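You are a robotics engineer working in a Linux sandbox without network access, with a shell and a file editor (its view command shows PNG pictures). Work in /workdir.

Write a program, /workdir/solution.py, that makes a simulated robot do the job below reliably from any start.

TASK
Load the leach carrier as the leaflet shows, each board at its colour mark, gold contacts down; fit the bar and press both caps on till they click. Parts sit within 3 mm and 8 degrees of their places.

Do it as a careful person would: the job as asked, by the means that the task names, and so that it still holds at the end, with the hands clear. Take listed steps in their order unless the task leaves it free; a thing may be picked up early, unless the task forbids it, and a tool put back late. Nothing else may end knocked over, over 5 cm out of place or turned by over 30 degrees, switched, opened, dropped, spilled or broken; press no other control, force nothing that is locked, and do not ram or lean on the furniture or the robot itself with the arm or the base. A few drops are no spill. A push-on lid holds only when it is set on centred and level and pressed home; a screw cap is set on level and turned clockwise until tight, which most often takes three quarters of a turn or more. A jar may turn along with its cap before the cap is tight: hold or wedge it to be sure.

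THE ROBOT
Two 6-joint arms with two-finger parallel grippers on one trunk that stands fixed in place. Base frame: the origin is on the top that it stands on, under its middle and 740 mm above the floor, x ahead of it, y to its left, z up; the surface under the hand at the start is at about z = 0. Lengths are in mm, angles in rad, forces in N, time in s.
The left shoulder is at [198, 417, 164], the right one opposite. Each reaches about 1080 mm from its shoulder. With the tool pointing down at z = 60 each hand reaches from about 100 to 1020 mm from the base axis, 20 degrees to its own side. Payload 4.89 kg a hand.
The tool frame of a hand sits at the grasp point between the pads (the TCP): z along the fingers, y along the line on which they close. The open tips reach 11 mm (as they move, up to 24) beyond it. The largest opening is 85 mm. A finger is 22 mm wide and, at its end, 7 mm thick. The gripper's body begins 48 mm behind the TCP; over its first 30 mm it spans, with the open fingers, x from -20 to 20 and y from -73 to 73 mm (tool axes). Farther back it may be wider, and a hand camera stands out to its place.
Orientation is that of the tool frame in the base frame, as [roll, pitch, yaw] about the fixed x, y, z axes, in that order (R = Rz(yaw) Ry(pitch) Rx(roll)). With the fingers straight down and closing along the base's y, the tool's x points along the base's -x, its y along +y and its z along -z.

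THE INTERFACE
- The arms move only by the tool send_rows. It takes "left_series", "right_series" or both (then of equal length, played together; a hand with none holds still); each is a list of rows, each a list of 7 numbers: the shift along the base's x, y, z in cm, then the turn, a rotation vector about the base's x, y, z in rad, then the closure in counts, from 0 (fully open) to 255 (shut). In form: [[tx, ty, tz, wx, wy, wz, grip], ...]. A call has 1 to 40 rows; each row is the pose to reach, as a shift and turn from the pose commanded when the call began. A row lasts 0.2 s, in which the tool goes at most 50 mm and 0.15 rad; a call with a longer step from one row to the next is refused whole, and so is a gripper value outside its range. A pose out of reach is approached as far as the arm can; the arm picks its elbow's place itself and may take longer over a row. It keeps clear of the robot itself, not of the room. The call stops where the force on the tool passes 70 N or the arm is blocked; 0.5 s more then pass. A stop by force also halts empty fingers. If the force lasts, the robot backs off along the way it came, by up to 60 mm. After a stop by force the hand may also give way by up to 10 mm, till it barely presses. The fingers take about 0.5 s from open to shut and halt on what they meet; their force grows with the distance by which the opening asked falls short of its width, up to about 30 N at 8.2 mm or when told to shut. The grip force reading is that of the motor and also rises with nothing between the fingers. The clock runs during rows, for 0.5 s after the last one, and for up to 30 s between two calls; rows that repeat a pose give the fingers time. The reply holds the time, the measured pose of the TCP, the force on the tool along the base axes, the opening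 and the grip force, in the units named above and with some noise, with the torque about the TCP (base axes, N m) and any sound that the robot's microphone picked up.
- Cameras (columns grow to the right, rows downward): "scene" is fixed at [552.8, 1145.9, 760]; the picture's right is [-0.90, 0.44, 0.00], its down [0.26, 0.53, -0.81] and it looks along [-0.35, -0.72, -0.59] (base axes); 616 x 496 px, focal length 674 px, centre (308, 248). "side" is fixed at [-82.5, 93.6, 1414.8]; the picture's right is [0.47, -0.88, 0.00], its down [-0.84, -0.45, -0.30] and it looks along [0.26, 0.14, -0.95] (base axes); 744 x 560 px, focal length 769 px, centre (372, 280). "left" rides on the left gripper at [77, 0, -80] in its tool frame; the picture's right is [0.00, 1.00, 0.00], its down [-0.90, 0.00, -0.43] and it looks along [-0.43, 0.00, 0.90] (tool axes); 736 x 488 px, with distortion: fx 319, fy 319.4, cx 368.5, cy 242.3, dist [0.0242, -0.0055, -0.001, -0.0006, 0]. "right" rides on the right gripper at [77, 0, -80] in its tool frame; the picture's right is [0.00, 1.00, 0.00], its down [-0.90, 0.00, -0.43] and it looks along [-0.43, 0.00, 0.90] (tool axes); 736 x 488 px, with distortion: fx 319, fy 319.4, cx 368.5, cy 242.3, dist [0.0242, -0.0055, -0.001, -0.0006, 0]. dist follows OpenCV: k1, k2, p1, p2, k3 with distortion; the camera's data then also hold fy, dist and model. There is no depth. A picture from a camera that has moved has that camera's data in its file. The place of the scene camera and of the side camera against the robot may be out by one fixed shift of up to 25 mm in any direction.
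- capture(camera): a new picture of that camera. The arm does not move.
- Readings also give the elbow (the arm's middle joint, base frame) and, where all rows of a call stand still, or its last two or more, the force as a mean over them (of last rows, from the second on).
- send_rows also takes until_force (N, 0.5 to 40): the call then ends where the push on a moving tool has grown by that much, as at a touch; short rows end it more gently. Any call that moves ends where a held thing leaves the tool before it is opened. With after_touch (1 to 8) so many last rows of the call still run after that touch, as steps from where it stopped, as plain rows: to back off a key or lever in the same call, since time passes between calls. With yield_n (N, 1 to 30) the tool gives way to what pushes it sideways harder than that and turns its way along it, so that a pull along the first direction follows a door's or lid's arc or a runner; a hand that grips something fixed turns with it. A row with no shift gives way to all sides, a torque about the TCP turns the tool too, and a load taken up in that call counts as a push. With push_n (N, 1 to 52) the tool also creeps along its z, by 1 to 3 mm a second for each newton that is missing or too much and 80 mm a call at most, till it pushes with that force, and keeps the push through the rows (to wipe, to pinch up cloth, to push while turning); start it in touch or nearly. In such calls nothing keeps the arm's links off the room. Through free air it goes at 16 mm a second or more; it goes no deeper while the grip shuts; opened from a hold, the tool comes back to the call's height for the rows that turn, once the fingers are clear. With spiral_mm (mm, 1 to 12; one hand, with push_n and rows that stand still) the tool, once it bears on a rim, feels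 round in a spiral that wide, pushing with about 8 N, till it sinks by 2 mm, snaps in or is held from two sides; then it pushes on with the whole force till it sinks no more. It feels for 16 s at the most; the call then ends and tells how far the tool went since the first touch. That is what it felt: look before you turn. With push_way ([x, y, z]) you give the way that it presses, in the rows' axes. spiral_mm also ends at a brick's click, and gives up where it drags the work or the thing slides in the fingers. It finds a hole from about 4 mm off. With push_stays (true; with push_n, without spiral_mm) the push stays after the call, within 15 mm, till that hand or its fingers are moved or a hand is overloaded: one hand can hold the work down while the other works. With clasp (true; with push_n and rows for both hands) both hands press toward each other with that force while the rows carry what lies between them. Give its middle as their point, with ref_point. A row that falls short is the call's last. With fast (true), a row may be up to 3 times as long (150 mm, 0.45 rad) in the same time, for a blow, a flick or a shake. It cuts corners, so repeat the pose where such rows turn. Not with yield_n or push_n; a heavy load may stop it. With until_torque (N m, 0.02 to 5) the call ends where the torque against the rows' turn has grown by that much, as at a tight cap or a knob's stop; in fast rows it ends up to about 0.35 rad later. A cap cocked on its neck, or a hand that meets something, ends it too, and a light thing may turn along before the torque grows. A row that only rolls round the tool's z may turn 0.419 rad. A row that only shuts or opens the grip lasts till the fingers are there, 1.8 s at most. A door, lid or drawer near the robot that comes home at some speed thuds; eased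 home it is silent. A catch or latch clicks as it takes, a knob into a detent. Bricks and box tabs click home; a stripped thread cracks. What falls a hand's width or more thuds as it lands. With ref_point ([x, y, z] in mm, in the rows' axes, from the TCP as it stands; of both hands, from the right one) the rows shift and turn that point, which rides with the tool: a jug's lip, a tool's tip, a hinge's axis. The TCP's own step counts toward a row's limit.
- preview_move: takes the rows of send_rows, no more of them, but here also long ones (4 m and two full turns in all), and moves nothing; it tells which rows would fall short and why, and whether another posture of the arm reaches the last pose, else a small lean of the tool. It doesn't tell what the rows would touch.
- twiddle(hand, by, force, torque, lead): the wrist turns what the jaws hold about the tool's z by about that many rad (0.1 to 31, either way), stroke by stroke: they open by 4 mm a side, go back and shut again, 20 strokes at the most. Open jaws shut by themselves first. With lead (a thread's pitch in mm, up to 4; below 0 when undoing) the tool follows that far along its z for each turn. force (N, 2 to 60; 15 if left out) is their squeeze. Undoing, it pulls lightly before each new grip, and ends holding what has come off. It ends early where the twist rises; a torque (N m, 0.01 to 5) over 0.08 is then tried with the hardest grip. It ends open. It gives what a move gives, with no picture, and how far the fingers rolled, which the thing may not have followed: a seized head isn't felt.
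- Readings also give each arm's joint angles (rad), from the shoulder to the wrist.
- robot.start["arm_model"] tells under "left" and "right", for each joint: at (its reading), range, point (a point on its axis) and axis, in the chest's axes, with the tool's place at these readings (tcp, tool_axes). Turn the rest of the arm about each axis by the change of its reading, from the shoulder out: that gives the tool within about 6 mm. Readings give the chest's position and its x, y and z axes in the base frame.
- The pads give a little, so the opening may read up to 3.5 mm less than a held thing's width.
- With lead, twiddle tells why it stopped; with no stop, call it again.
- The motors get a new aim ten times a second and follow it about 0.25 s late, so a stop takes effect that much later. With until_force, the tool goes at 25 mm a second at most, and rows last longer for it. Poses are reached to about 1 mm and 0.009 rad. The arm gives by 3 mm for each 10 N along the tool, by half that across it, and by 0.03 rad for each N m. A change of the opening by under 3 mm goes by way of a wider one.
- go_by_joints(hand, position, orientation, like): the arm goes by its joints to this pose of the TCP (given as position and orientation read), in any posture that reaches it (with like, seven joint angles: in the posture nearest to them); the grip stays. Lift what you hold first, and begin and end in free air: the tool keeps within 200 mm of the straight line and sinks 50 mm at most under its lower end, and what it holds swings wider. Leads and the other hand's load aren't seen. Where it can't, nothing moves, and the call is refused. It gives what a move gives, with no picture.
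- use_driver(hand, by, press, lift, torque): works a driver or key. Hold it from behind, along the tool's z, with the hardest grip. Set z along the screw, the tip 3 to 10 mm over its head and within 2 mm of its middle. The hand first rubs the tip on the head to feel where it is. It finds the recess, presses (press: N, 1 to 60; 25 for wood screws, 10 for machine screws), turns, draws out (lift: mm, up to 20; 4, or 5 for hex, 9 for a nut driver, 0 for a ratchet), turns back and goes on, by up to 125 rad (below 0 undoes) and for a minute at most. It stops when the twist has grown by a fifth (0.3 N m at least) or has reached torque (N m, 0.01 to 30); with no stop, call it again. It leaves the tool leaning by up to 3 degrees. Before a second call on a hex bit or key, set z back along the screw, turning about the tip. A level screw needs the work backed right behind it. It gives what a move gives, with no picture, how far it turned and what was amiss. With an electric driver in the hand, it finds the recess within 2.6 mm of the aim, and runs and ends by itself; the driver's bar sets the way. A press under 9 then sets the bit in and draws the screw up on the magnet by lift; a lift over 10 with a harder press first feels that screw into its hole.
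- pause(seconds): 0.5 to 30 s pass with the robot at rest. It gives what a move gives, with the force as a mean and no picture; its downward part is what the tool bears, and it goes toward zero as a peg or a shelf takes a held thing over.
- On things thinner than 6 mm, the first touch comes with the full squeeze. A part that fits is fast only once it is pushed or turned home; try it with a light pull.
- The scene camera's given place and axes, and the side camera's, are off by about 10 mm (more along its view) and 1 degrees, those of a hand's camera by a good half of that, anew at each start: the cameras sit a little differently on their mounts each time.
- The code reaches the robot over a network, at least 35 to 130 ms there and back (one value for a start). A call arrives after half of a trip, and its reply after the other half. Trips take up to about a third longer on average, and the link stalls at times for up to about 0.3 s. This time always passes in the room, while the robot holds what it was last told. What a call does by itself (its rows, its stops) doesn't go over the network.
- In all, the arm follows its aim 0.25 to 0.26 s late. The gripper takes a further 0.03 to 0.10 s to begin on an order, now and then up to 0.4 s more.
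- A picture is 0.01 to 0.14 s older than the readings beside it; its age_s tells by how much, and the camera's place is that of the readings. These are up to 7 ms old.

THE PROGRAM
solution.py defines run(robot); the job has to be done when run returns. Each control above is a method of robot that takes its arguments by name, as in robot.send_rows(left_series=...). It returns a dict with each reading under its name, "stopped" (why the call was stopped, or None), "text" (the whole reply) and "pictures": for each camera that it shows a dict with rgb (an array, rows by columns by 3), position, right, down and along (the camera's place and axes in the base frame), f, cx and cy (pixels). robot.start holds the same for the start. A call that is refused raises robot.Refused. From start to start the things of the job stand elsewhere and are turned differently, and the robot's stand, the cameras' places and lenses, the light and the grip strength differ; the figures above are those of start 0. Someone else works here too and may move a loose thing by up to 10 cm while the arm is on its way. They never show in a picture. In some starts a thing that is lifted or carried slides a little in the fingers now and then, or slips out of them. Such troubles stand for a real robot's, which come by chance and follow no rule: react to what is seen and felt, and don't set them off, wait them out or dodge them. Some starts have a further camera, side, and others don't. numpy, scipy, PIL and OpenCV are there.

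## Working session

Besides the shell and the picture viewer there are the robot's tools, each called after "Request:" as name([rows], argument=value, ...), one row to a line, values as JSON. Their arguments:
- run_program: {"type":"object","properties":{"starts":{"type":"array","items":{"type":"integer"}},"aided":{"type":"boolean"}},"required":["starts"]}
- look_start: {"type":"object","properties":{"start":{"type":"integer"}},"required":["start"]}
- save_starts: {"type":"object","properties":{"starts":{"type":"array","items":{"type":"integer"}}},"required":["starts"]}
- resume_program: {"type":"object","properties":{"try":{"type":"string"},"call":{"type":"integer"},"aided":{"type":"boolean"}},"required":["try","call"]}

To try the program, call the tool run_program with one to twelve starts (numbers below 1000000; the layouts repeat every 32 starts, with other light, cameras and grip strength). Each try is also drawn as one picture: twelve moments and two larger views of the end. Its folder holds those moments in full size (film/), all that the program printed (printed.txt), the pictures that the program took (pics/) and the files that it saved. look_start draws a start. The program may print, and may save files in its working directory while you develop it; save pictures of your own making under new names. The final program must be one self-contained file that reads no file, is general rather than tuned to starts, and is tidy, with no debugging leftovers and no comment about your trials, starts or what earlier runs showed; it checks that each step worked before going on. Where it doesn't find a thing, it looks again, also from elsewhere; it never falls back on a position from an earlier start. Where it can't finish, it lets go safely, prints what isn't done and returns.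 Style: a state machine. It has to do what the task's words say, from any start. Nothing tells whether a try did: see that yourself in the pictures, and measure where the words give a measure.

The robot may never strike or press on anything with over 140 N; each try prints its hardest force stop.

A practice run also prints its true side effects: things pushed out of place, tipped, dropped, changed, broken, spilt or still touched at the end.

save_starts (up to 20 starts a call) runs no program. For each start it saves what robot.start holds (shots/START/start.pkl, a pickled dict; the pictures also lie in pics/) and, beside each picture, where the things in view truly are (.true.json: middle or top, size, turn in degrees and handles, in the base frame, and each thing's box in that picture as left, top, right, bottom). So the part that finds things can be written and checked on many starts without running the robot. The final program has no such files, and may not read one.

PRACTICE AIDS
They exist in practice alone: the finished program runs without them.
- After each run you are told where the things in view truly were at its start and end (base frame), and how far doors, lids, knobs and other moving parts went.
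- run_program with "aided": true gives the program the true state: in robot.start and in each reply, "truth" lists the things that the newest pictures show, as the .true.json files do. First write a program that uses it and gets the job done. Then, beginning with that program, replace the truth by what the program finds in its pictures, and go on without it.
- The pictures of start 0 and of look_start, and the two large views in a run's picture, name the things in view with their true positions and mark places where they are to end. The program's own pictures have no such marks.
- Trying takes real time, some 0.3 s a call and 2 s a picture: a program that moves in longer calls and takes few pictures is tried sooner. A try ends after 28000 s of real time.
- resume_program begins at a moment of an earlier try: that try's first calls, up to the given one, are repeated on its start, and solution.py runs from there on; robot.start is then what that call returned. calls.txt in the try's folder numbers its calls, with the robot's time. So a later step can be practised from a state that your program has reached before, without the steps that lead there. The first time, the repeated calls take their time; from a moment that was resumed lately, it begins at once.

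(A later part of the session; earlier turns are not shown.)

```bash
cd /workdir && cat src/p3_parts.py
```

```text
# ---------------------------------------------------------------------------------------------
# Boards and racks

def tints(rgb):
    """How strongly each value has each board colour; zero on the carrier, the racks and the bench."""
    red, green, blue = np.moveaxis(rgb, -1, 0)
    excess = {"yellow": np.minimum(red, 1.6 * green - 0.3 * red) - 2 * blue, "green": green - 1.2 * np.maximum(red, blue),
              "blue": blue - 1.25 * np.maximum(red, green), "red": red - 1.9 * np.maximum(green, blue)}
    return {colour: np.maximum(value, 0.0) for colour, value in excess.items()}


def trace_top_edge(view, frame, length, reach):
    """Finds a board's top edge near the frame: a tinted line, lighter than the face below it and
    lighter or more tinted than what lies behind it.

    Gives the share of the line that is plain to see (None if it is hidden) and the y at which it seems
    to pass either end.
    """
    places, ys = np.linspace(-0.9, 0.9, 24), np.arange(-reach - 5, reach + 5, 0.2)
    points = apply(frame, lattice(places * length / 2, ys, [0.0])).reshape(len(places), len(ys), 3)
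    rgb, seen = view.sample(points), view.shows(points)
    level = np.where(seen, rgb.max(2), np.nan)
    side = 1 if apply(inverse(frame), view.eye)[1] < 0 else -1
    rise, fall = (np.nan_to_num(level - np.roll(level, s * 7, 1)) for s in (side, -side))
    plain = (rise > 6 + 0.12 * level) & (chroma(rgb) > 3 + 0.1 * level)
    plain &= (fall > 0.25 * level) | (chroma(rgb) - np.roll(chroma(rgb), -side * 8, 1) > 9)
    merit = np.where(plain, np.sqrt(np.maximum(rise + 0.5 * np.maximum(fall, 0), 0)), 0)
    middles, slopes = np.meshgrid(np.arange(-reach, reach + 0.1, 0.2), np.arange(-0.6 * reach, 0.6 * reach + 0.1, 0.2))
    lines = middles.reshape(-1, 1) + slopes.reshape(-1, 1) * places
    rows, columns = np.arange(len(places)), np.clip(np.round((lines - ys[0]) / 0.2).astype(int), 0, len(ys) - 1)
    best = np.argmax(merit[rows, columns].sum(1) - 0.5 * np.abs(slopes.ravel()))
    visible = seen[rows, columns[best]]
    share = plain[rows, columns[best]][visible].mean() if visible.sum() >= 6 else None
    return share, middles.flat[best] + slopes.flat[best] * np.array([-1.0, 1.0])


def shows_board(view, berth, reach=3.0):
    """Whether a board's top edge runs along the berth; None if the view can't tell."""
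    share, _ = trace_top_edge(view, berth.frame, berth.length, reach)
    return None if share is None else share > 0.6


def standing_board(view, board):
    """The exact frame of a standing board, from its top edge and the end under the camera; or None."""
    share, ends = trace_top_edge(view, board.frame, board.length, 5.0)
    trace_log("top edge", share, np.round(ends, 1))  #DBG
    if share is None or share < 0.45:
        return None
    frame = board.frame @ pose(y=ends.mean(), yaw=(ends[1] - ends[0]) / board.length)
    side = np.sign(apply(inverse(frame), view.eye)[0])
    xs = np.arange(-18.0, 14.0, 0.25)
    points = apply(frame, lattice(side * (board.length / 2 + xs), [-0.4, 0.0, 0.4], [0.0])).reshape(len(xs), 3, 3)
    rgb = view.sample(points)
    level = np.convolve((chroma(rgb) * rgb.max(2)).max(1), np.ones(5) / 5, "same")
    end = xs[np.argmax((level < 0.3 * np.median(level[:20])) & (xs > xs[20]))]
    trace_log("top end", end)  #DBG
    return frame @ pose(x=side * end) if view.shows(points, 2.0).all() and abs(end) < 12 else frame


def rack_matches(view, rack):
    """Whether boards stand in the slots where they should, and in none beside them."""
    for x in Tray(rack.frame, rack.slots + 2).slot_xs:
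        expected = [berth for berth in rack.berths if berth.filled and berth.x == x]
        shares = [trace_top_edge(view, b.frame, b.length, 3.0)[0] for b in expected or [Berth(rack, x, 0.0, "green")]]
        shares = [share for share in shares if share is not None]
        if shares and (max(shares) < 0.25 if expected else max(shares) > 0.8):
            trace_log("mismatch", x, shares)  #DBG
            return False
    return True


def spot_racks(view, carrier):
    """Rough middles of the dark, colourful boxes on the bench."""
    top = TopView(view, TRAY_TOP + 8, step=3.0)
    top.valid &= ~carrier.covers(top.points, 5.0)
    colourful = (sum(tints(top.rgb).values()) > 4) & top.valid
    allowed = cv2.blur(colourful.astype(np.float32), (30, 30)) > 0.03
    middles = []
    for _ in range(3):
        score, frame = top.best_box(top.darkness(), (2.7 * RACK_PITCH, TRAY_HALF_WIDTH), allowed)
        trace_log("rack?", round(score, 2), np.round(frame[:2, 3]))  #DBG
        if score > 0.6:
            middles.append(frame[:3, 3])
        allowed &= ~Tray(frame, 6).covers(top.points, 45.0)
    return middles


def spot_boards(view, rack, point, radius, others=()):
    """The frame within radius of the point at which the rack's boards match the light lines best."""
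    half = 105
    top = TopView(view, BOARD_TOP, around(point, radius + half), 1.0)
    for tray in others:
        top.valid &= ~tray.covers(top.points)
    level = top.rgb.max(2)
    thin = cv2.morphologyEx(level, cv2.MORPH_TOPHAT, np.ones((4, 4), np.uint8))
    lines = (np.clip((thin - 6) / 25, 0, 1) * (chroma(top.rgb) > 3 + 0.08 * level) * top.valid).astype(np.float32)

    def attempt(yaw):
        pattern = np.zeros((2 * half, 2 * half), np.uint8)
        for berth in (b for b in rack.berths if b.filled):
            ends = apply(pose(half, half, 0, yaw), [(berth.x, berth.y + s * berth.length / 2, 0) for s in (-1, 1)])
            cv2.line(pattern, *(tuple(int(round(16 * v)) for v in end[1::-1]) for end in ends), 255, 1, cv2.LINE_AA, 4)
        pattern = (pattern / max(pattern.sum(), 1)).astype(np.float32)
        pattern = 4 * cv2.GaussianBlur(pattern, (0, 0), 1.0) - 4 * cv2.GaussianBlur(pattern, (0, 0), 6.0)
        _, score, _, (column, row) = cv2.minMaxLoc(cv2.matchTemplate(lines, pattern, cv2.TM_CCORR))
        return score, yaw, pose(*top.points[row + half, column + half, :2], 0.0, yaw)

    rough = max((attempt(heading(rack.frame) + turn) for turn in np.radians(np.arange(-90, 90, 2.0))), key=lambda r: r[0])
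    score, _, frame = max((attempt(rough[1] + turn) for turn in np.radians([-1, -0.5, 0, 0.5, 1])), key=lambda r: r[0])
    trace_log("lines", round(score, 2), np.round(frame[:2, 3], 1), round(np.degrees(heading(frame)), 1))  #DBG
    return frame if score > 0.25 else None


def full_rack(frame, slots):
    rack = Tray(frame, slots)
    rack.berths = [Berth(rack, x, 0.0, "green", filled=True) for x in rack.slot_xs]
    return rack


def identify_rack(view, middle):
    """The rack near this point, seen from above, with as many slots as it shows boards; or None."""
    frame = spot_boards(view, full_rack(np.eye(4), 5), middle, 40)
    if frame is None:
        return None
    longer = full_rack(frame, 9)
    xs = [berth.x for berth in longer.berths if shows_board(view, berth)]
    trace_log("rack slots", xs, [round(trace_top_edge(view, b.frame, 133, 3)[0] or -1, 2) for b in longer.berths])  #DBG
    if len(xs) < 3:
        return None
    return full_rack(frame @ pose(x=(xs[0] + xs[-1]) / 2), round((xs[-1] - xs[0]) / RACK_PITCH) + 1)


def read_face(view, frame, length):
    """A standing board's colour and whether black chips break it up on the side in view; or None."""
    xs, zs = np.arange(-length / 2 + 3, length / 2 - 3), np.arange(-16.0, -4.0)
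    points = apply(frame, lattice(xs, [0.0], zs)).reshape(len(xs), len(zs), 3)
    points = points[view.shows(points).all(1)]
    if len(points) < 0.4 * len(xs):
        return None
    rgb = view.sample(points)
    values = tints(rgb)
    colour = max(values, key=lambda c: values[c].mean())
    along = (chroma(rgb) / (rgb.max(2) + 8))[:, 2:9].mean(1)
    evenness = np.percentile(along, 25) / max(np.percentile(along, 90), 1e-3)
    trace_log("face", {c[0]: round(float(v.mean()), 1) for c, v in values.items()}, round(evenness, 2))  #DBG
    if values[colour].mean() < 0.6 * sum(v.mean() for v in values.values()) + 0.3:
        return None
    return colour, evenness < 0.68


def read_rack(view, rack):
    """The berths of a full rack that is seen from one end, or None if some board is not plain to see."""
    eye = apply(inverse(rack.frame), view.eye)
    berths = []
    for slot in rack.berths:
        face = read_face(view, slot.frame, slot.length)
        if face is None:
            return None
        colour, chips_in_view = face
        for berth in berths_of(rack, slot.x, colour):
            berth.chips, berth.filled = (1 if (eye[0] > slot.x) == chips_in_view else -1), True
            berths.append(berth)
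    return berths


def held_board_shift(view, frame, length):
    """How far a held board is from the frame along its length, read at the end under the camera
    against a plain ground; or None."""
    eye = apply(inverse(frame), view.eye)
    side = np.sign(eye[0])
    z = -BOARD_HEIGHT if abs(eye[0]) > length / 2 else 0.0
    xs, ys = length / 2 + np.arange(-24.0, 24.0, 0.1), np.arange(-5.0, 5.1, 0.2)
    points = apply(frame, lattice(side * xs, ys, [z])).reshape(len(xs), len(ys), 3)
    seen = view.shows(points, 3.0).all(1)
    if seen.sum() < 100:
        return None
    xs, rgb = xs[seen], view.sample(points[seen]) + 12
    changes = [rgb[:, 18:-18] / flank - 1 for flank in (rgb[:, :-36], rgb[:, 36:])]
    left, right = (np.dstack([2 * np.diff(change, axis=2), change[..., 2]]) for change in changes)
    ridge = np.linalg.norm(np.where(left * right > 0, np.minimum(np.abs(left), np.abs(right)), 0), axis=2)
    profile = np.convolve(ridge.max(1), np.ones(5) / 5, "same")
    ends = [k for k in range(25, len(xs) - 40) if profile[k] > 0.16 and profile[k + 1:k + 40].max() <= 0.16
            and np.median(profile[k - 25:k]) > 0.2]
    if not ends:
        return None
    half = 0.5 * np.median(profile[ends[0] - 20:ends[0] - 5])
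    last = ends[0] - 20 + np.flatnonzero(profile[ends[0] - 20:ends[0] + 8] > half)[-1]
    trace_log("profile", " ".join("%2d" % (100 * p) for p in profile[max(last - 48, 0):last + 40:4]))  #DBG
    return side * (xs[last] - length / 2)


# ---------------------------------------------------------------------------------------------
# A board that has fallen

class Silhouette:
    """How much each place of a view looks like a stray board, redrawn on one level: above 0 for its
    colour and below 0 for others. floor holds the height at which each ray meets something known."""
    LEVEL = 20.0

    def __init__(self, view, colour, trays, area):
        self.top = top = TopView(view, self.LEVEL, area, 1.0)
        self.floor, alike = np.zeros(top.valid.shape, np.float32), np.zeros(top.valid.shape, np.uint8)
        least_saturation = np.full(top.valid.shape, 0.27, np.float32)
        berths = [berth for tray in trays for berth in tray.berths if berth.filled]
        for tray in trays:
            self._paint(self.floor, tray.frame, (tray.half_length, TRAY_HALF_WIDTH), (0.0, TRAY_TOP), TRAY_TOP)
            if tray.is_carrier:
                side = np.sign(apply(inverse(tray.frame), view.eye)[1])
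                self._paint(alike, tray.frame @ pose(y=side * TRAY_HALF_WIDTH), (112.0, 1.0), (0.0, TRAY_TOP - 1), 1)
                # A board that mirrors the pale carrier loses most of its colour.
                self._paint(least_saturation, tray.frame, (tray.half_length, TRAY_HALF_WIDTH), (TRAY_TOP,), 0.1)
        for z, berth in itertools.product(np.arange(-21.0, 0.0, 3.0), berths):
            self._paint(self.floor, berth.frame, (berth.length / 2, 1.5), (z, z + 3), BOARD_TOP + z + 1.5)
        for berth in (berth for berth in berths if berth.colour == colour):
            self._paint(alike, berth.frame, (berth.length / 2 + 1, 4.0), (-21.0, 0.0), 1)
        own = colour_masks(top.rgb, least_saturation)[colour]
        self.own = cv2.morphologyEx((own & top.valid & (alike == 0)).astype(np.uint8), cv2.MORPH_OPEN, np.ones((2, 2)))
        filled = cv2.morphologyEx(self.own, cv2.MORPH_CLOSE, cv2.getStructuringElement(cv2.MORPH_ELLIPSE, (15, 15)))
        if colour == "yellow":
            filled = cv2.erode(filled, np.ones((3, 3)))     # a divider's thickness widens its outline
        doubt = np.where(top.against_bench(top.rgb.min(2)) > 0.1, -0.2, -0.5)
        # The glossy faces of the other boards mirror a stray's colour.
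        trust = np.where(self.floor > TRAY_TOP, 0.1, 1.0)
        self.weights = cv2.GaussianBlur(np.where(filled, trust, np.where(top.valid & (alike == 0), doubt, 0.0)), (0, 0), 1.0)

    def _paint(self, layer, frame, half_size, zs, value):
        corners = apply(frame, lattice(*([-half, half] for half in half_size), zs))
        cv2.fillConvexPoly(layer, cv2.convexHull(np.stack(self.top.cells(corners)[::-1], 1)), value)

    def match(self, points, normals):
        """For each set of points that covers a board: its weight in the view, and the size it appears in."""
        cells, rays = self.top.cells(points), self.top.eye - points.mean(1)
        open_to_view = points[..., 2] > self.floor[cells]
        sizes = np.abs(np.sum(normals * rays, 1)) * (self.top.eye[2] - self.LEVEL) ** 2 / rays[:, 2] ** 3
        return sizes * (self.weights[cells] * open_to_view).mean(1), sizes * open_to_view.mean(1)


def evolve(poses, judge, steps):
    """The best pose (place, roll, pitch and yaw) that comes of weeding these out and varying them by
    ever smaller steps. judge gives the merits of poses at one of three degrees of fineness."""
    random = np.random.default_rng(0)
    for spread, fineness, kept in zip(np.geomspace(1.0, 0.04, 24), [0] * 8 + [1] * 10 + [2] * 6, np.geomspace(200, 20, 24)):
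        poses = poses[np.argsort(-judge(poses, fineness))[:int(kept)]]
        poses = np.r_[poses, np.repeat(poses, 8, 0) + spread * random.normal(size=(8 * len(poses), 6)) * steps]
    return poses[np.argmax(judge(poses, 2))]


def locate_board(views, colour, trays, point, radius):
    """The frame of a board that stands, leans or lies within radius of the point, taking its higher
    long edge for its top; or None."""
    length, random = BOARD_LENGTH[colour], np.random.default_rng(0)
    height = BOARD_HEIGHT - (0.0 if colour == "yellow" else CONTACTS_HEIGHT)
    silhouettes = [Silhouette(view, colour, trays, around(point, radius + 90)) for view in views]

    def judge(poses, fineness):
        axes, density = Rotation.from_euler("xyz", poses[:, 3:]).as_matrix(), 3 * 2 ** fineness
        xs, zs = ((np.arange(n) + 0.5) / n - 0.5 for n in (round(density * length / height), density))
        points = poses[:, None, :3] + lattice(length * xs, [0.0], height * zs) @ axes.transpose(0, 2, 1)
        clearance = points[..., 2] - ground_level(points, trays)
        weight, size = np.sum([s.match(points, axes[:, :, 1]) for s in silhouettes], 0)
        floating = np.clip(clearance.min(1) - 2 - 5 * np.abs(axes[:, 2, 2]), 0, 8)
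        return weight - 0.02 * floating - 0.4 * np.abs(poses[:, 4]), size

    seeds = []
    for silhouette in silhouettes:
        places, eye = silhouette.top.points[silhouette.own > 0, :2], silhouette.top.eye
        places = places[np.linalg.norm(places - point[:2], axis=1) < radius]
        if len(places) > 100:
            places, zs = random.choice(places, 8000), random.uniform(1.0, 42.0, (8000, 1))
            places = eye[:2] + (places - eye[:2]) * (eye[2] - zs) / (eye[2] - Silhouette.LEVEL)
            seeds.append(np.c_[places, zs, random.uniform(-1, 1, (8000, 3)) * (np.pi / 2, 0.0, np.pi / 2)])
    if not seeds:
        return None
    best = evolve(np.concatenate(seeds), lambda *arguments: judge(*arguments)[0], (4.0, 4.0, 4.0, 0.25, 0.04, 0.07))
    (weight,), (size,) = judge(best[None], 2)
    x, y, z, roll, pitch, yaw = best
    trace_log("stray", np.round(best[:3], 1), np.round(np.degrees(best[3:]), 1), round(weight, 2), round(size, 2))  #DBG
    if weight < max(0.25 * size, 0.15):
        return None
    roll = wrap(2 * roll) / 2
    return pose(x, y, z, yaw, pitch, roll) @ pose(z=(height if abs(roll) < 1.2 else BOARD_HEIGHT) / 2)


def contacts_side(view, frame, length):
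    """The side, along the frame's y, on which a board that lies in its xy plane has its gold contacts."""
    gold = []
    for side in (-1, 1):
        points = apply(frame, lattice(np.arange(6 - length / 2, length / 2 - 6, 0.5),
                                      side * (BOARD_HEIGHT / 2 - np.linspace(1.0, CONTACTS_HEIGHT - 1.0, 5)), [0.0]))
        rgb = view.sample(points[view.shows(points)])
        gold.append(np.median((rgb[:, :2].min(1) - rgb[:, 2]) / (chroma(rgb) + 25)))
    trace_log("gold", np.round(gold, 2))  #DBG
    return 1 if gold[1] > gold[0] else -1


# ---------------------------------------------------------------------------------------------
# The bar and the caps

def spot_bar(view, trays):
    """A rough frame for the bar on the bench, from its two dark holes in even grey; or None."""
    top = TopView(view, BAR_THICKNESS, step=1.5)
    for tray in trays:
        top.valid &= ~tray.covers(top.points)
    level = cv2.GaussianBlur(np.log(top.rgb.max(2) + 10), (0, 0), 1.0)
    offsets = np.round(circle(12)[:, :2] * 10.5 / top.step).astype(int)
    depth = np.min([np.roll(level, offset, (0, 1)) for offset in offsets], 0) - level
    holes = np.argwhere(top.valid & (depth > 0.12) & (depth == cv2.dilate(depth, np.ones((7, 7)))))
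    holes = sorted(map(tuple, holes), key=lambda hole: -depth[hole])[:60]
    best, frame = 0.1, None
    for a, b in itertools.combinations(holes, 2):
        span = top.points[a] - top.points[b]
        if abs(np.linalg.norm(span) - 2 * POST_X) < 7:
            guess = pose(*(top.points[a] + top.points[b])[:2] / 2, 0.0, np.arctan2(span[1], span[0]))
            plate = apply(guess, lattice(np.r_[-116:-84:4, 88:117:4], [-9.0, 0.0, 9.0], [BAR_THICKNESS]))
            rgb = view.sample(plate[view.shows(plate)]) + 10 if view.shows(plate).any() else np.eye(3) + 1
            score = min(depth[a], depth[b]) - np.log(rgb.max(1)).std() - 2 * max(np.mean(chroma(rgb) / rgb.max(1)) - 0.15, 0)
            if score > best:
                trace_log("holes", np.round(guess[:2, 3]), round(np.degrees(heading(guess))), round(depth[a], 2), round(depth[b], 2), round(score, 2))  #DBG
                best, frame = score, guess
    return frame


def measure_bar(view, guess):
    """The bar's exact frame near the guess, from the rims of its holes; or None."""
    centres = []
    for x in (-POST_X, POST_X):
        points = apply(guess, lattice(x + np.arange(-16.0, 16.1, 0.5), np.arange(-16.0, 16.1, 0.5), [BAR_THICKNESS]))
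        level = np.log(view.sample(points, view.grey).clip(0) + 10).reshape(65, 65)
        disc = cv2.circle(np.ones((29, 29), np.float32), (14, 14), round(2 * BAR_HOLE_RADIUS), 0.0, -1)
        _, match, _, (column, row) = cv2.minMaxLoc(cv2.matchTemplate(level, disc, cv2.TM_CCOEFF_NORMED))
        centres.append(points[(row + 14) * 65 + column + 14])
        trace_log("hole match", round(match, 2), np.round(centres[-1], 1))  #DBG
        if match < 0.6 or not view.shows(centres[-1]):
            return None
    span = centres[1] - centres[0]
    frame = pose(*np.mean(centres, 0)[:2], guess[2, 3], np.arctan2(span[1], span[0]))
    rims = Edges.join([(BAR_HOLE_RADIUS * circle(32) + (x, 0, BAR_THICKNESS), circle(32), "slot") for x in (-POST_X, POST_X)])
    for reach in (2.0, 1.2):
        trace = Trace(view, frame, rims, reach)
        frame = fit_flat(trace, frame, 0.4)
    trace_log("bar", np.round(frame[:2, 3], 2), round(np.degrees(heading(frame)), 2), round(np.linalg.norm(span), 1), trace.support(frame, "slot"), round(np.median(trace.errors(frame)), 2))  #DBG
    return frame if abs(np.linalg.norm(span) - 2 * POST_X) < 4 and trace.support(frame, "slot")[1] > 0.5 else None


def bar_outline(spacing):
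    """Points along the edges of the bar's blocks, each with the normals of the two faces that meet there."""
    rows = []
    for (middle, half), axis in itertools.product(BAR_BLOCKS, range(3)):
        along, first, second = np.roll(np.eye(3), -axis, 0)
        count = round(2 * half[axis] / spacing)
        for share, a, b in itertools.product((np.arange(count) + 0.5) / max(count, 1) * 2 - 1, (-1, 1), (-1, 1)):
            rows.append((middle + half * (share * along + a * first + b * second), a * first, b * second))
    return np.array(rows).transpose(1, 0, 2)


class Sketch:
    """A view redrawn on one level as lines of each direction, and as the places that are as grey as the bar."""
    LEVEL = 20.0
    WAYS = 16

    def __init__(self, view, area):
        self.top = top = TopView(view, self.LEVEL, area, 1.0)
        level = top.against_bench(top.rgb.max(2))
        self.grey = cv2.blur(((chroma(top.rgb) < 5 + 0.2 * top.rgb.max(2)) & (level > -0.9) & (level < 0.4)
                              & (top.warmth() < 0.5)).astype(np.float32), (3, 3))
        slopes = np.gradient(cv2.GaussianBlur(level, (0, 0), 0.6))
        strength = np.hypot(*slopes)
        self.direction = np.arctan2(slopes[0], -slopes[1])
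        self.edges = np.tanh(strength / 0.05) * top.valid * (strength > 0.6 * cv2.dilate(strength, np.ones((3, 3))))
        lines = [self.edges * np.cos(self.direction - way * np.pi / self.WAYS) ** 12 for way in range(self.WAYS)]
        self.lines = [np.dstack([cv2.GaussianBlur(cv2.dilate(layer, np.ones((reach, reach))), (0, 0), blur) for layer in lines])
                      for reach, blur in ((5, 2.0), (3, 1.0), (1, 0.6))]

    def match(self, places, axes, outline, fineness):
        """For each pose of the bar, how well the view shows the edges that face it."""
        points, first, second = (part @ axes.transpose(0, 2, 1) for part in outline)
        points = points + places[:, None]
        rays, cells = self.top.eye - points, self.top.cells(points)
        shown = (np.maximum(np.sum(rays * first, 2), np.sum(rays * second, 2)) > 0) & self.top.valid[cells]
        along = self.top.places(points + np.cross(first, second)) - self.top.places(points)
        ways = np.round(np.arctan2(along[..., 1], along[..., 0]) * self.WAYS / np.pi).astype(int) % self.WAYS
        merit = self.lines[fineness][(*cells, ways)] + self.grey[self.top.cells(points - 3.0 * (first + second))] - 1
        return np.mean(merit * shown, 1) / 0.75


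def locate_bar(views, trays, point, radius):
    """The frame of the bar within radius of the point, however it lies; or None."""
    random, outlines = np.random.default_rng(0), [bar_outline(spacing) for spacing in (24.0, 12.0, 6.0)]
    plate_halves = [(outlines[0][0, :, 2] <= BAR_THICKNESS) & (side * outlines[0][0, :, 0] > 0) for side in (-1, 1)]
    sketches = [Sketch(view, around(point, radius + 160)) for view in views]

    def judge(poses, fineness):
        axes = Rotation.from_euler("xyz", poses[:, 3:]).as_matrix()
        merit = np.mean([sketch.match(poses[:, :3], axes, outlines[fineness], fineness) for sketch in sketches], 0)
        points = poses[:, None, :3] + outlines[0][0] @ axes.transpose(0, 2, 1)
        sunk = np.max(ground_level(points, trays) - points[..., 2], 1)
        clearance = points[..., 2] - highest_support(points, trays)
        afloat = np.max([clearance[:, half].min(1) for half in plate_halves], 0)
        return merit - 0.03 * (np.clip(sunk - 0.5, 0, None) + np.clip(afloat - 0.5, 0, 8))

    # Each first guess lays one of the plate's long edges along a straight line in a view.
    seeds = []
    for sketch in sketches:
        top, count = sketch.top, 6000
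        doubled = [cv2.GaussianBlur(sketch.edges * turn(2 * sketch.direction), (0, 0), 5.0) for turn in (np.sin, np.cos)]
        weights = (sketch.edges * np.hypot(*doubled) * cv2.dilate(sketch.grey, np.ones((7, 7))) * top.near(point, radius + 60)).ravel()
        cells = np.unravel_index(random.choice(len(weights), count, p=(weights + 1e-12) / np.sum(weights + 1e-12)), top.valid.shape)
        angles = np.c_[random.choice([0.0, -1.76, 1.76], count) + 0.15 * random.normal(size=count), np.zeros(count),
                       np.arctan2(*doubled)[cells] / 2]
        axes = Rotation.from_euler("xyz", angles).as_matrix()
        spots = np.c_[random.uniform(-140, 140, count), random.choice([-1, 1], count) * BAR_HALF_WIDTH, np.full(count, BAR_THICKNESS)]
        offsets = np.einsum("nij,nj->ni", axes, spots)
        levels = np.where(np.abs(angles[:, 0]) > 1, BAR_HALF_WIDTH, 0.0) + random.choice([0.0, 0.0, TRAY_TOP, BOARD_TOP], count)
        rays = top.points[cells] - top.eye
        seeds.append(np.c_[top.eye + rays * ((levels + offsets[:, 2] - top.eye[2]) / rays[:, 2])[:, None] - offsets, angles])
    best = evolve(np.concatenate(seeds), judge, (6.0, 6.0, 4.0, 0.15, 0.03, 0.025))
    trace_log("fallen bar", np.round(best[:3], 1), np.round(np.degrees(best[3:]), 1), np.round([judge(best[None], k)[0] for k in range(3)], 2))  #DBG
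    return pose(*best[:3], *best[:2:-1]) if judge(best[None], 1)[0] > 0.44 else None


def spot_caps(view, trays):
    """Rough places of the round orange things of a cap's size that stand on the bare bench."""
    top = TopView(view, 0.7 * CAP_HEIGHT, CAP_AREA, 1.5)
    orange = colour_masks(top.rgb)["orange"] & top.valid
    _, _, stats, middles = cv2.connectedComponentsWithStats(orange.astype(np.uint8))
    bare, bright, places = top.bareness(), orange & (top.against_bench(top.rgb[..., 0]) > 0.15), []
    for (_, _, width, height, area), (column, row) in zip(stats[1:], middles[1:]):
        place = top.points[0, 0] * (1, 1, 0) + (top.step * row, top.step * column, 0.0)
        size = area * top.step ** 2 / (np.pi * CAP_RADIUS ** 2)
        free = not any(tray.covers(place) or tray.hides(view.eye, place + (0, 0, 0.7 * CAP_HEIGHT)) for tray in trays)
        if free and 0.45 < size < 2.2 and max(width, height) * top.step < 45:
            ring = top.near(place, 34) & ~top.near(place, 22) & top.valid
            trace_log("cap?", np.round(place), round(size, 2), round(bare[ring].mean(), 2), round(bright[top.near(place, 10)].mean(), 2))  #DBG
            if bare[ring].mean() > 0.4 and bright[top.near(place, 10)].mean() > 0.3:
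                places.append((abs(size - 1.2) - 2 * bare[ring].mean(), place))
    return [place for _, place in sorted(places, key=lambda entry: entry[0])]


def measure_cap(view, guess):
    """The middle of the foot of an upright cap near the guess, from its outline; or None."""
    def outline(place):
        rims = np.concatenate([place + CAP_RADIUS * circle(48) + (0, 0, z) for z in (0.0, CAP_HEIGHT)])
        moments = cv2.moments(cv2.convexHull(view.project(rims).astype(np.float32)))
        return np.array([moments["m10"], moments["m01"]]) / moments["m00"], moments["m00"]

    orange = cv2.morphologyEx(colour_masks(view.rgb)["orange"].astype(np.uint8), cv2.MORPH_CLOSE, np.ones((3, 3)))
    _, _, stats, middles = cv2.connectedComponentsWithStats(orange)
    middle, area = outline(guess)
    blobs = [k for k in range(1, len(stats)) if stats[k, cv2.CC_STAT_AREA] > 0.5 * area]
    if not blobs:
        return None
    blob = min(blobs, key=lambda k: np.linalg.norm(middles[k] - middle))
    shift = least_squares(lambda s: outline(guess + (*s, 0.0))[0] - middles[blob], np.ones(2), diff_step=0.2).x
    place = guess + (*shift, 0.0)
    size = stats[blob, cv2.CC_STAT_AREA] / outline(place)[1]
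    trace_log("cap", np.round(place, 2), round(size, 2))  #DBG
    return place if np.linalg.norm(shift) < 15 and 0.8 < size < 1.2 else None
```

```bash
cd /workdir && cat src/p4_hand.py src/p5_grasps.py
```

```text
# ---------------------------------------------------------------------------------------------
# The hands

SAFE_HEIGHT = 115.0
PARK = {"left": tool_pose(150, 180, 640, -0.8), "right": tool_pose(350, -470, 380, 0.0)}
OPEN_GROUND = {"left": (410.0, 340.0), "right": (370.0, -60.0)}
EASY = 3.0
STRAINED = 6.0
TOO_STRAINED = 12.0
ROWS_PER_CALL = 22
GRIPPER_BODY = lattice([-20, 20], [-75, -55, 55, 75], [-48])
GRIPPER_CAMERA = lattice([70, 100], [-25, 25], [-65])


class Dropped(Trouble):
    """A held thing left the fingers, the tool being at this pose."""

    def __init__(self, tool):
        super().__init__("a part slipped out of the fingers")
        self.tool = tool


def viewpoint(target, yaw, height, lean):
    """The tool pose whose camera, facing along yaw, looks at the target from this height."""
    tool = tool_pose(0, 0, 0, yaw, CAMERA_LEAN - lean)
    back = height * np.tan(lean)
    eye = np.asarray(target, float) + (-back * np.cos(yaw), -back * np.sin(yaw), height)
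    return shifted(tool, eye - (tool @ CAMERA_ON_TOOL)[:3, 3])


def leaflet_overlap(tool):
    """How far the gripper or its camera reaches into the room where the leaflet leans."""
    x, y, z = apply(tool, np.r_[GRIPPER_BODY, GRIPPER_CAMERA]).T
    return np.max(np.minimum(x - 0.5 * z - 480.0, 340.0 - np.abs(y - 230.0)), initial=0.0)


class Hand:
    """One arm. Every move is reckoned from the measured pose, so that servo errors don't add up."""

    def __init__(self, robot, name):
        self.robot, self.name = robot, name
        self.handedness = 1 if name == "left" else -1
        self.mount, self.gains = None, 1.0
        self.grip = 0
        self.holding = self.heard_snap = False
        self.picked_at = self.least_gap = None
        self._note(robot.start)

    def _note(self, reply):
        roll, pitch, yaw = reply[self.name + "_orientation"]
        self.tool = pose(*reply[self.name + "_position"], yaw, pitch, roll)
        self.gap = reply[self.name + "_finger_gap"]
        self.push = reply[self.name + "_force"][2]
        self.joints = reply[self.name + "_joint angles"]

    @property
    def parked(self):
        return np.linalg.norm(self.tool[:3, 3] - PARK[self.name][:3, 3]) < 15

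    def eye_at(self, tool):
        return (tool @ CAMERA_ON_TOOL @ twist(self.mount))[:3, 3]

    def look(self):
        picture = self.robot.capture(camera=self.name)["pictures"][self.name]
        return View(picture, self.tool, self.gap, self.mount, self.gains)

    # Judging poses

    def _wrist(self, tool):
        """The wrist's distance from the arm's axis, its height, and the yaw that leaves it unwound."""
        wrist = apply(tool, (0, 0, -WRIST_LENGTH))
        dx, dy = wrist[:2] - ARM_BASE[self.name]
        radius = max(np.hypot(dx, dy), WRIST_OFFSET + 1)
        return radius, wrist[2], np.arctan2(dy, dx) + self.handedness * np.arcsin(WRIST_OFFSET / radius)

    def strain(self, tool):
        """Zero for an easy pose, more as it nears the limits of the arm or the robot's own body."""
        radius, height, neutral = self._wrist(tool)
        stretch = np.hypot(np.sqrt(radius ** 2 - WRIST_OFFSET ** 2) - 100, height - SHOULDER_HEIGHT)
        winding = abs(wrap(heading(tool) - neutral))
        strain = max(0, 250 - radius) / 6 + max(0, stretch - 780) / 5 + max(0, winding - 2.7) * 40 + 0.1 * winding
        points = apply(tool, [(0, 0, 0), (0, 0, -WRIST_LENGTH), (90, 0, -80)])
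        for spot, room in ((ARM_BASE["left"], 170), (ARM_BASE["right"], 170), (MAST, 130)):
            fingers, wrist, camera = (max(0, room - distance(point, spot)) for point in points)
            strain += (max(fingers, wrist) + camera) / 15
        return strain

    def effort(self, tool):
        return self.strain(tool) + leaflet_overlap(tool) / 3

    def _rows(self, poses):
        rows, last = [], np.zeros(3)
        for target in poses:
            turn = turn_between(self.tool, target)
            other_way = turn - 2 * np.pi * unit(turn)
            last = other_way if np.linalg.norm(other_way - last) < np.linalg.norm(turn - last) else turn
            rows.append([*map(float, (target[:3, 3] - self.tool[:3, 3]) / 10), *map(float, last), self.grip])
        return {self.name + "_series": rows}

    def _path(self, stops, step, turn_step, unwind):
        """Poses along straight lines through the stops. With unwind, turns respect the wrist's range."""
        path, start = [], self.tool
        by_joints = self.handedness * (self.joints[6] - self.joints[0])
        start_yaw = by_joints + wrap(heading(start) - by_joints)
        for end in stops:
            anchor = self._wrist(end)[2] if unwind else start_yaw
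            end_yaw = anchor + wrap(heading(end) - anchor)
            upright = pose(yaw=-start_yaw) @ start
            lean = turn_between(upright, pose(yaw=-end_yaw) @ end)
            shift = end[:3, 3] - start[:3, 3]
            count = int(max(np.linalg.norm(shift) / step,
                            (abs(end_yaw - start_yaw) + np.linalg.norm(lean)) / turn_step)) + 1
            for share in np.arange(1, count + 1) / count:
                between = pose(yaw=start_yaw + share * (end_yaw - start_yaw)) @ twist([*share * lean, 0, 0, 0]) @ upright
                between[:3, 3] = start[:3, 3] + share * shift
                path.append(between)
            start, start_yaw = end, end_yaw
        return path

    def can_pass(self, stops, unwind=False):
        try:
            reply = self.robot.preview_move(**self._rows(self._path(stops, 150.0, 0.7, unwind)))
        except self.robot.Refused:
            return False
        return "fall short" not in reply["text"]

    def route(self, target):
        """Stops that lead to the target above everything on the bench, or None."""
        rise, fall = ([raised(p, SAFE_HEIGHT - p[2, 3])] if p[2, 3] < SAFE_HEIGHT - 25 else [] for p in (self.tool, target))
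        height = max(self.tool[2, 3], target[2, 3], 200.0)
        for detour in ([], [tool_pose(*OPEN_GROUND[self.name], height, -0.4 * self.handedness)]):
            if self.can_pass([*rise, *detour, *fall, target], unwind=True):
                return [*rise, *detour, *fall, target]
        return None

    # Moving

    def _send(self, poses, **options):
        reply = self.robot.send_rows(**self._rows(poses), **options)
        self._note(reply)
        self.heard_snap |= any(line.startswith("heard") and ("snap" in line or "click" in line)
                               for line in reply["text"].splitlines())
        lost = "left the" in (reply["stopped"] or "")
        if self.holding and (lost or self.gap < self.least_gap):
            self.holding = False
            raise Dropped(self.tool)
        if lost:
            return self._send(poses, **options)
        if reply["stopped"] and not options:
            raise Trouble(f"the {self.name} arm was stopped: {reply['stopped']}")
        return reply

    def move(self, *stops, unwind=False, slack=10.0):
        path = self._path(stops, 42.0, 0.13, unwind) + 3 * [stops[-1]]
        while path:
            count = len(path) if len(path) <= ROWS_PER_CALL + 3 else ROWS_PER_CALL
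            self._send(path[:count])
            path = path[count:]
        if np.linalg.norm(self.tool[:3, 3] - stops[-1][:3, 3]) > slack:
            raise Trouble(f"the {self.name} arm fell short")

    def rise(self, height=SAFE_HEIGHT):
        if self.tool[2, 3] < height - 12:
            self.move(raised(self.tool, height - self.tool[2, 3]), slack=25.0)

    def try_travel(self, target, gap=None):
        """Goes to the target if there is a way, an empty hand taking this opening as it goes."""
        self.rise()
        stops = self.route(target)
        if stops:
            if gap is not None and not self.holding:
                self.aim_gap(gap)
            self.move(*stops, unwind=True)
        return bool(stops)

    def park(self):
        """Goes out of the other arm's way, by its joints if no straight way is left."""
        park = PARK[self.name]
        if not self.parked and not self.try_travel(park):
            self.rise(SAFE_HEIGHT + 80)
            self._note(self.robot.go_by_joints(hand=self.name, position=park[:3, 3].tolist(),
                                               orientation=Rotation.from_matrix(park[:3, :3]).as_euler("xyz").tolist()))

    def travel(self, target, gap=None):
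        if not self.try_travel(target, gap):
            raise Trouble(f"the {self.name} arm finds no way")

    def settle(self, target, point, room):
        """Brings a point that rides with the tool to where the target pose has it, to within room
        along the fingers' width, across them and in height; or until the tool rests on something."""
        level = pose(yaw=heading(target))[:3, :3]
        for attempt in range(10):
            miss = apply(target, point) - apply(self.tool, point)
            turn = np.linalg.norm(turn_between(self.tool, target))
            if np.all(np.abs(miss @ level) < np.multiply(room, 1 + 0.1 * attempt)) and turn < 0.009 or self.push > 6.0:
                break
            self.move(target if turn > 0.006 else shifted(self.tool, miss))
        trace_log("settled", attempt, np.round((apply(self.tool, point) - apply(target, point)) @ level, 2), np.round(turn_between(self.tool, target) @ level * 1000, 1))  #DBG

    def feel(self, shift, force, step=2.0):
        """Shifts the tool until the force has grown by that much, and tells whether it has."""
        path = self._path([shifted(self.tool, shift)], max(step, np.linalg.norm(shift) / 35), 1.0, False)
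        return bool(self._send(path, until_force=force)["stopped"])

    def feel_down(self, z, force, step=2.0):
        """Lowers the TCP to this level or to a touch, and tells whether it touched."""
        return self.feel((0.0, 0.0, z - self.tool[2, 3]), force, step)

    def wipe(self, shift, force):
        """Shifts the tool while it keeps pressing on what it touches."""
        self._send([self.tool] * 3 + self._path([shifted(self.tool, shift)], 3.0, 1.0, False), push_n=force)

    def circle_round(self, middle, length, width, force):
        """Presses lightly while the tool goes once round a level oval, longer along the fingers' width."""
        level = pose(*middle[:2], self.tool[2, 3], heading(self.tool))
        spots = apply(level, circle(8 + 2 * round(length)) * (length, width, 0.0))
        self._send([shifted(self.tool, spot - self.tool[:3, 3]) for spot in (*spots, spots[0])], push_n=force, push_way=[0, 0, -1])

    def aim_gap(self, gap):
        """Sets the opening that the fingers take during the next move."""
        self.grip = int(round(255 * (1 - gap / FULL_GAP)))
        self.holding = False

    def set_gap(self, gap):
        self.aim_gap(gap)
        self._send([self.tool] * 3)

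    def grasp(self, least, most, aim=0.0):
        """Shuts the fingers, and opens them again unless what they hold is of the expected thickness."""
        gap = self.gap
        self.set_gap(aim)
        if not least < self.gap < most:
            self.set_gap(gap)
            raise Trouble("the fingers missed a part")
        self.holding, self.picked_at, self.least_gap = True, self.tool, least - 0.1

    def pinch(self, target, gap, approach, thickness, room=(1.0, 0.7, 2.0)):
        """Comes to the target over the last stretch given by approach, feeling its way, and grasps there."""
        self.aim_gap(gap)
        self.settle(shifted(target, -np.asarray(approach)), FINGERTIPS, room)
        way = unit(np.asarray(approach))
        if self.feel(way * (way @ (target[:3, 3] - self.tool[:3, 3])), 6.0):
            raise Trouble("the fingers met something on their way to a part")
        self.grasp(*thickness)

    def touch(self, tool, level):
        """Shuts the fingers above this pose and lowers them onto what should lie at this level.
        Gives how much higher it was met, or None if nothing was."""
        touching = raised(tool, level - lowest_tip(tool))
        above = raised(touching, 13.0)
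        for _ in range(3):
            self.move(raised(self.tool, max(0.0, level + 13.0 - lowest_tip(self.tool))), above)
            if self.grip < 255:
                self.set_gap(0.0)
            self.settle(above, FINGERTIPS, (3.0, 1.5, 3.0))
            met = self.feel_down(touching[2, 3] - 4.0, 3.0, 1.5)
            aside = apply(inverse(touching) @ self.tool, FINGERTIPS)[1]
            trace_log("HEIGHT", met, round(lowest_tip(self.tool) - level, 2), round(aside, 1))  #DBG
            if abs(aside) < 2.8:
                break
            above = above @ pose(y=-aside / 2)
        return lowest_tip(self.tool) - level if met else None


# ---------------------------------------------------------------------------------------------
# Choosing grasps

GRIP_DEPTH = 16.0
PICK_GAP = 6.5
RELEASE_GAP = 5.7
LOOKING_GAP = 30.0
EDGE_GAP = 40.0
EDGE_LEAN = 0.5
BAR_GAP = 28.0
CAP_GAP = 34.0
CAP_LEANS = (0.0, 0.3, -0.3, 0.55)
PROP_DEPTH = 3.5
HOVER = 60.0
HANDS_APART = 36.0
FACE_PINCH = (0.8, 4.5)
PLATE_PINCH = (BAR_THICKNESS - 3.0, BAR_THICKNESS + 2.0)
HANDLE_PINCH = (HANDLE_WIDTH - 3.5, HANDLE_WIDTH + 2.0)
CAP_PINCH = (2 * CAP_RADIUS - 4.0, 2 * CAP_RADIUS + 2.0)
HANDOVER_SPOTS = ((330.0, 20.0, 135.0), (290.0, 120.0, 135.0), (370.0, -60.0, 135.0))
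BAR_GRASP = tool_pose(0.0, 0.0, HANDLE_TOP - 18.0 + tip_reach(HANDLE_WIDTH))
PLATE_GRASPS = [pose(x, yaw=yaw) @ tool_pose(0.0, 0.0, tip_reach(BAR_THICKNESS) - 16.0) for x in (-26.0, 26.0) for yaw in (0.0, np.pi)]
TURNING_X = 370.0
ON_PIN = 7.5
PIN_OVALS = ((1.2, 1.2), (2.2, 2.2), (3.3, 1.0), (3.3, 3.3), (4.5, 1.5), (6.0, 1.5), (7.5, 1.5))
FINGER_PRINTS = lattice([-11, 0, 11], [-36, -25, 25, 36], [20])
GRIPPER_HULL = np.r_[lattice([-14, 14], [-34, -24, 24, 34], [15]), lattice([-20, 20], [-62, -45, 45, 62], [-20]),
                     GRIPPER_BODY, GRIPPER_CAMERA]


@dataclass
class Transfer:
    """One board's way to a berth. grasp is the tool's pose in the board's frame."""
    hand: Hand
    source: Berth | Stray
    target: Berth
    grasp: np.ndarray


def board_grasps(length, depth=GRIP_DEPTH):
    """Tool poses that pinch a board's faces from its top edge, in its frame, each with a cost."""
    offsets = (0.0, 20.0) if length < 100 else (0.0, 33.0, 48.0, -12.0)
    return [(abs(offset) / 50 + 6 * abs(tilt),
             pose(yaw=yaw) @ tool_pose(-offset, 0.0, -depth, 0.0, tilt) @ pose(z=-tip_reach(0.0)))
            for yaw, offset, tilt in itertools.product((0.0, np.pi), offsets, (0.0, 0.2, -0.2, 0.35, -0.35))]


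def stray_grasps(stray, trays):
    """An opening, and the grasps by the faces for which a stray board has room at that opening."""
    for depth, gap in ((GRIP_DEPTH, 14.0), (GRIP_DEPTH, PICK_GAP), (10.0, 14.0), (9.0, 8.0), (6.0, 8.0)):
        grasps = [(cost, grasp) for cost, grasp in board_grasps(stray.length, depth)
                  if stray.frame[2, 2] > 0.7 and fingers_fit(stray.frame @ grasp, gap, trays)]
        if grasps:
            return gap, grasps
    # Only a slot keeps a board upright, and there is room round every slot.
    return PICK_GAP, board_grasps(stray.length) if stray.frame[2, 2] > 0.96 else []


def clears_posts(tool, carrier):
    fingers = apply(inverse(carrier.frame) @ tool, [(0, 0, 10), (0, 0, -10)])
    return np.all((np.abs(fingers[:, 0]) < 90) | (np.abs(fingers[:, 1]) > 27))


def rank_transfers(hand, source, targets, grasps):
    """The hand's ways to bring this board to one of these berths, the easiest first, with their costs."""
    ranked = []
    for cost, grasp in grasps:
        effort = hand.effort(source.frame @ grasp)
        for target in targets:
            efforts = effort, hand.effort(target.frame @ grasp)
            if max(efforts) < TOO_STRAINED and clears_posts(target.frame @ grasp, target.tray):
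                ranked.append((cost + sum(efforts), Transfer(hand, source, target, grasp)))
    return sorted(ranked, key=lambda entry: entry[0])


def berth_under(stray, trays):
    """The free berth of its own colour in which a stray board stands, or None."""
    for berth in (b for tray in trays for b in tray.berths if not b.filled and b.colour == stray.colour):
        local = inverse(berth.frame) @ stray.frame
        room = (7.0, 4.2 if berth.tray.is_carrier else 7.0, 6.5)
        if np.all(np.abs(local[:3, 3]) < room) and local[2, 2] > 0.96 and abs(local[1, 0]) < 0.06:
            return berth
    return None


def prop_of(stray, trays):
    """The berth of the board against whose face a stray board leans, or None."""
    props = []
    for berth in (b for tray in trays for b in tray.berths if b.filled):
        local = inverse(berth.frame) @ stray.frame
        along, across, height = np.abs(local[0, 3]), np.abs(local[1, 3]), local[2, 3]
        if along < 45 and across < 8 and -12.5 < height < 1 and local[2, 2] < 0.87 and abs(local[1, 0]) < 0.15:
            props.append((along, berth))
    return min(props, key=lambda entry: entry[0])[1] if props else None


def lying_frame(stray, trays):
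    """The level frame under the middle of a stray board that lies flat, x along the board; or None."""
    x, y, z = stray.centre
    level = BOARD_TOP if z > BOARD_TOP - 4 else float(ground_level(stray.centre, trays))
    if abs(stray.frame[2, 2]) > 0.33 or abs(stray.frame[2, 0]) > 0.1 or z > level + 7:
        return None
    return pose(x, y, level, np.arctan2(stray.frame[1, 0], stray.frame[0, 0]))


def edge_grasps(lying, length, trays):
    """Tool poses that have room to pinch a lying board's long edges, the camera over its longer part.
    The tool leans, as only the corners of the fingertips catch so thin an edge."""
    offsets = (length / 2 - 16,) if length < 100 else (10.0, 30.0, length / 2 - 16)
    tools = [lying @ pose(yaw=yaw) @ tool_pose(offset, 0.0, 11 * np.sin(EDGE_LEAN), 0.0, EDGE_LEAN) @ pose(z=-tip_reach(EDGE_GAP))
             for offset in offsets for yaw in (0.0, np.pi)]
    return [tool for tool in tools if fingers_fit(tool, EDGE_GAP, trays)]


def drags(lying, length, trays, grasps, clear):
    """Shifts that draw a lying board to where its edges can be pinched, the best first. grasps gives the
    tool poses for that, and clear tells which share of some points is known to be free of other things."""
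    outline = lattice(np.linspace(4 - length / 2, length / 2 - 4, 40), np.linspace(-9, 9, 7), [1.0])
    options = []
    for way, reach in itertools.product(circle(4), (15.0, 25.0, 35.0, 45.0, 60.0, 80.0, 100.0)):
        steps = [lying @ pose(*share * reach * way) for share in np.linspace(0.2, 1, 9)]
        supported = ground_level(apply(steps[-1], 4 * way), trays) == ground_level(lying[:3, 3], trays)
        if supported and not any(obstructed(apply(step, outline), trays) for step in steps):
            for tool in grasps(steps[-1]):
                room = clear(np.r_[apply(steps[-1], outline[::7]), apply(tool, FINGER_PRINTS)])
                options.append((reach + 250 * (1 - room), steps[-1][:3, 3] - lying[:3, 3]))
    return [shift for _, shift in sorted(options, key=lambda entry: entry[0])]


def slides(stray):
    """Shifts that may bring a board that is propped up to lie flat: down its slope, or along its length."""
    along, normal = stray.frame[:3, 0] * (1, 1, 0), stray.frame[:3, 1] * np.sign(stray.frame[2, 1])
    return [25.0 * unit(normal * (1, 1, 0)), 40.0 * along, -40.0 * along]


def pressing_tools(stray, trays):
    """Tool poses with room to put the shut fingertips on a fallen board's upper face."""
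    yaw = np.arctan2(stray.frame[1, 0], stray.frame[0, 0])
    spots = apply(stray.frame, lattice(stray.length * np.array([0, 0.2, -0.2]), [0.0], [-15.0, -10.0, -20.0, -5.0, -25.0]))
    tools = [tool_pose(*spot + FINGERTIPS, yaw + turn) for spot in spots for turn in (0.0, np.pi)]
    return [tool for tool in tools if fingers_fit(raised(tool, 3.0), 0.0, trays)] or tools[:2]


def plate_edge(bar):
    """Where a bar that lies on its side has its plate's upper edge: a frame like a board's, in the bar's frame."""
    side = np.sign(bar[2, 1])
    return pose(0.0, side * BAR_HALF_WIDTH, BAR_THICKNESS / 2, roll=-side * np.pi / 2)


def handover_frames(giver, held):
    """Frames for a part that is held from its side, tipped so that its top faces the other hand."""
    for spot, yaw, turn, roll in itertools.product(HANDOVER_SPOTS, (0.0, np.pi), (0.0, 0.5, -0.5), (1, -1)):
        frame = pose(*spot, yaw + turn, roll=roll * np.pi / 4)
        pointing = (frame @ inverse(held))[:3, 2]
        if pointing[2] < 0 and pointing[1] * giver.handedness < 0:
            yield frame


def cap_grasps(foot, lean, yaw=0.0):
    """Tool poses that lean this much and hold an upright cap with its foot at this point."""
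    tips = foot + (0, 0, 3.0 + 11.0 * abs(np.sin(lean)))
    return [tool_pose(*tips, yaw + k * np.pi / 6, lean) @ pose(z=-tip_reach(2 * CAP_RADIUS)) for k in range(12)]
```

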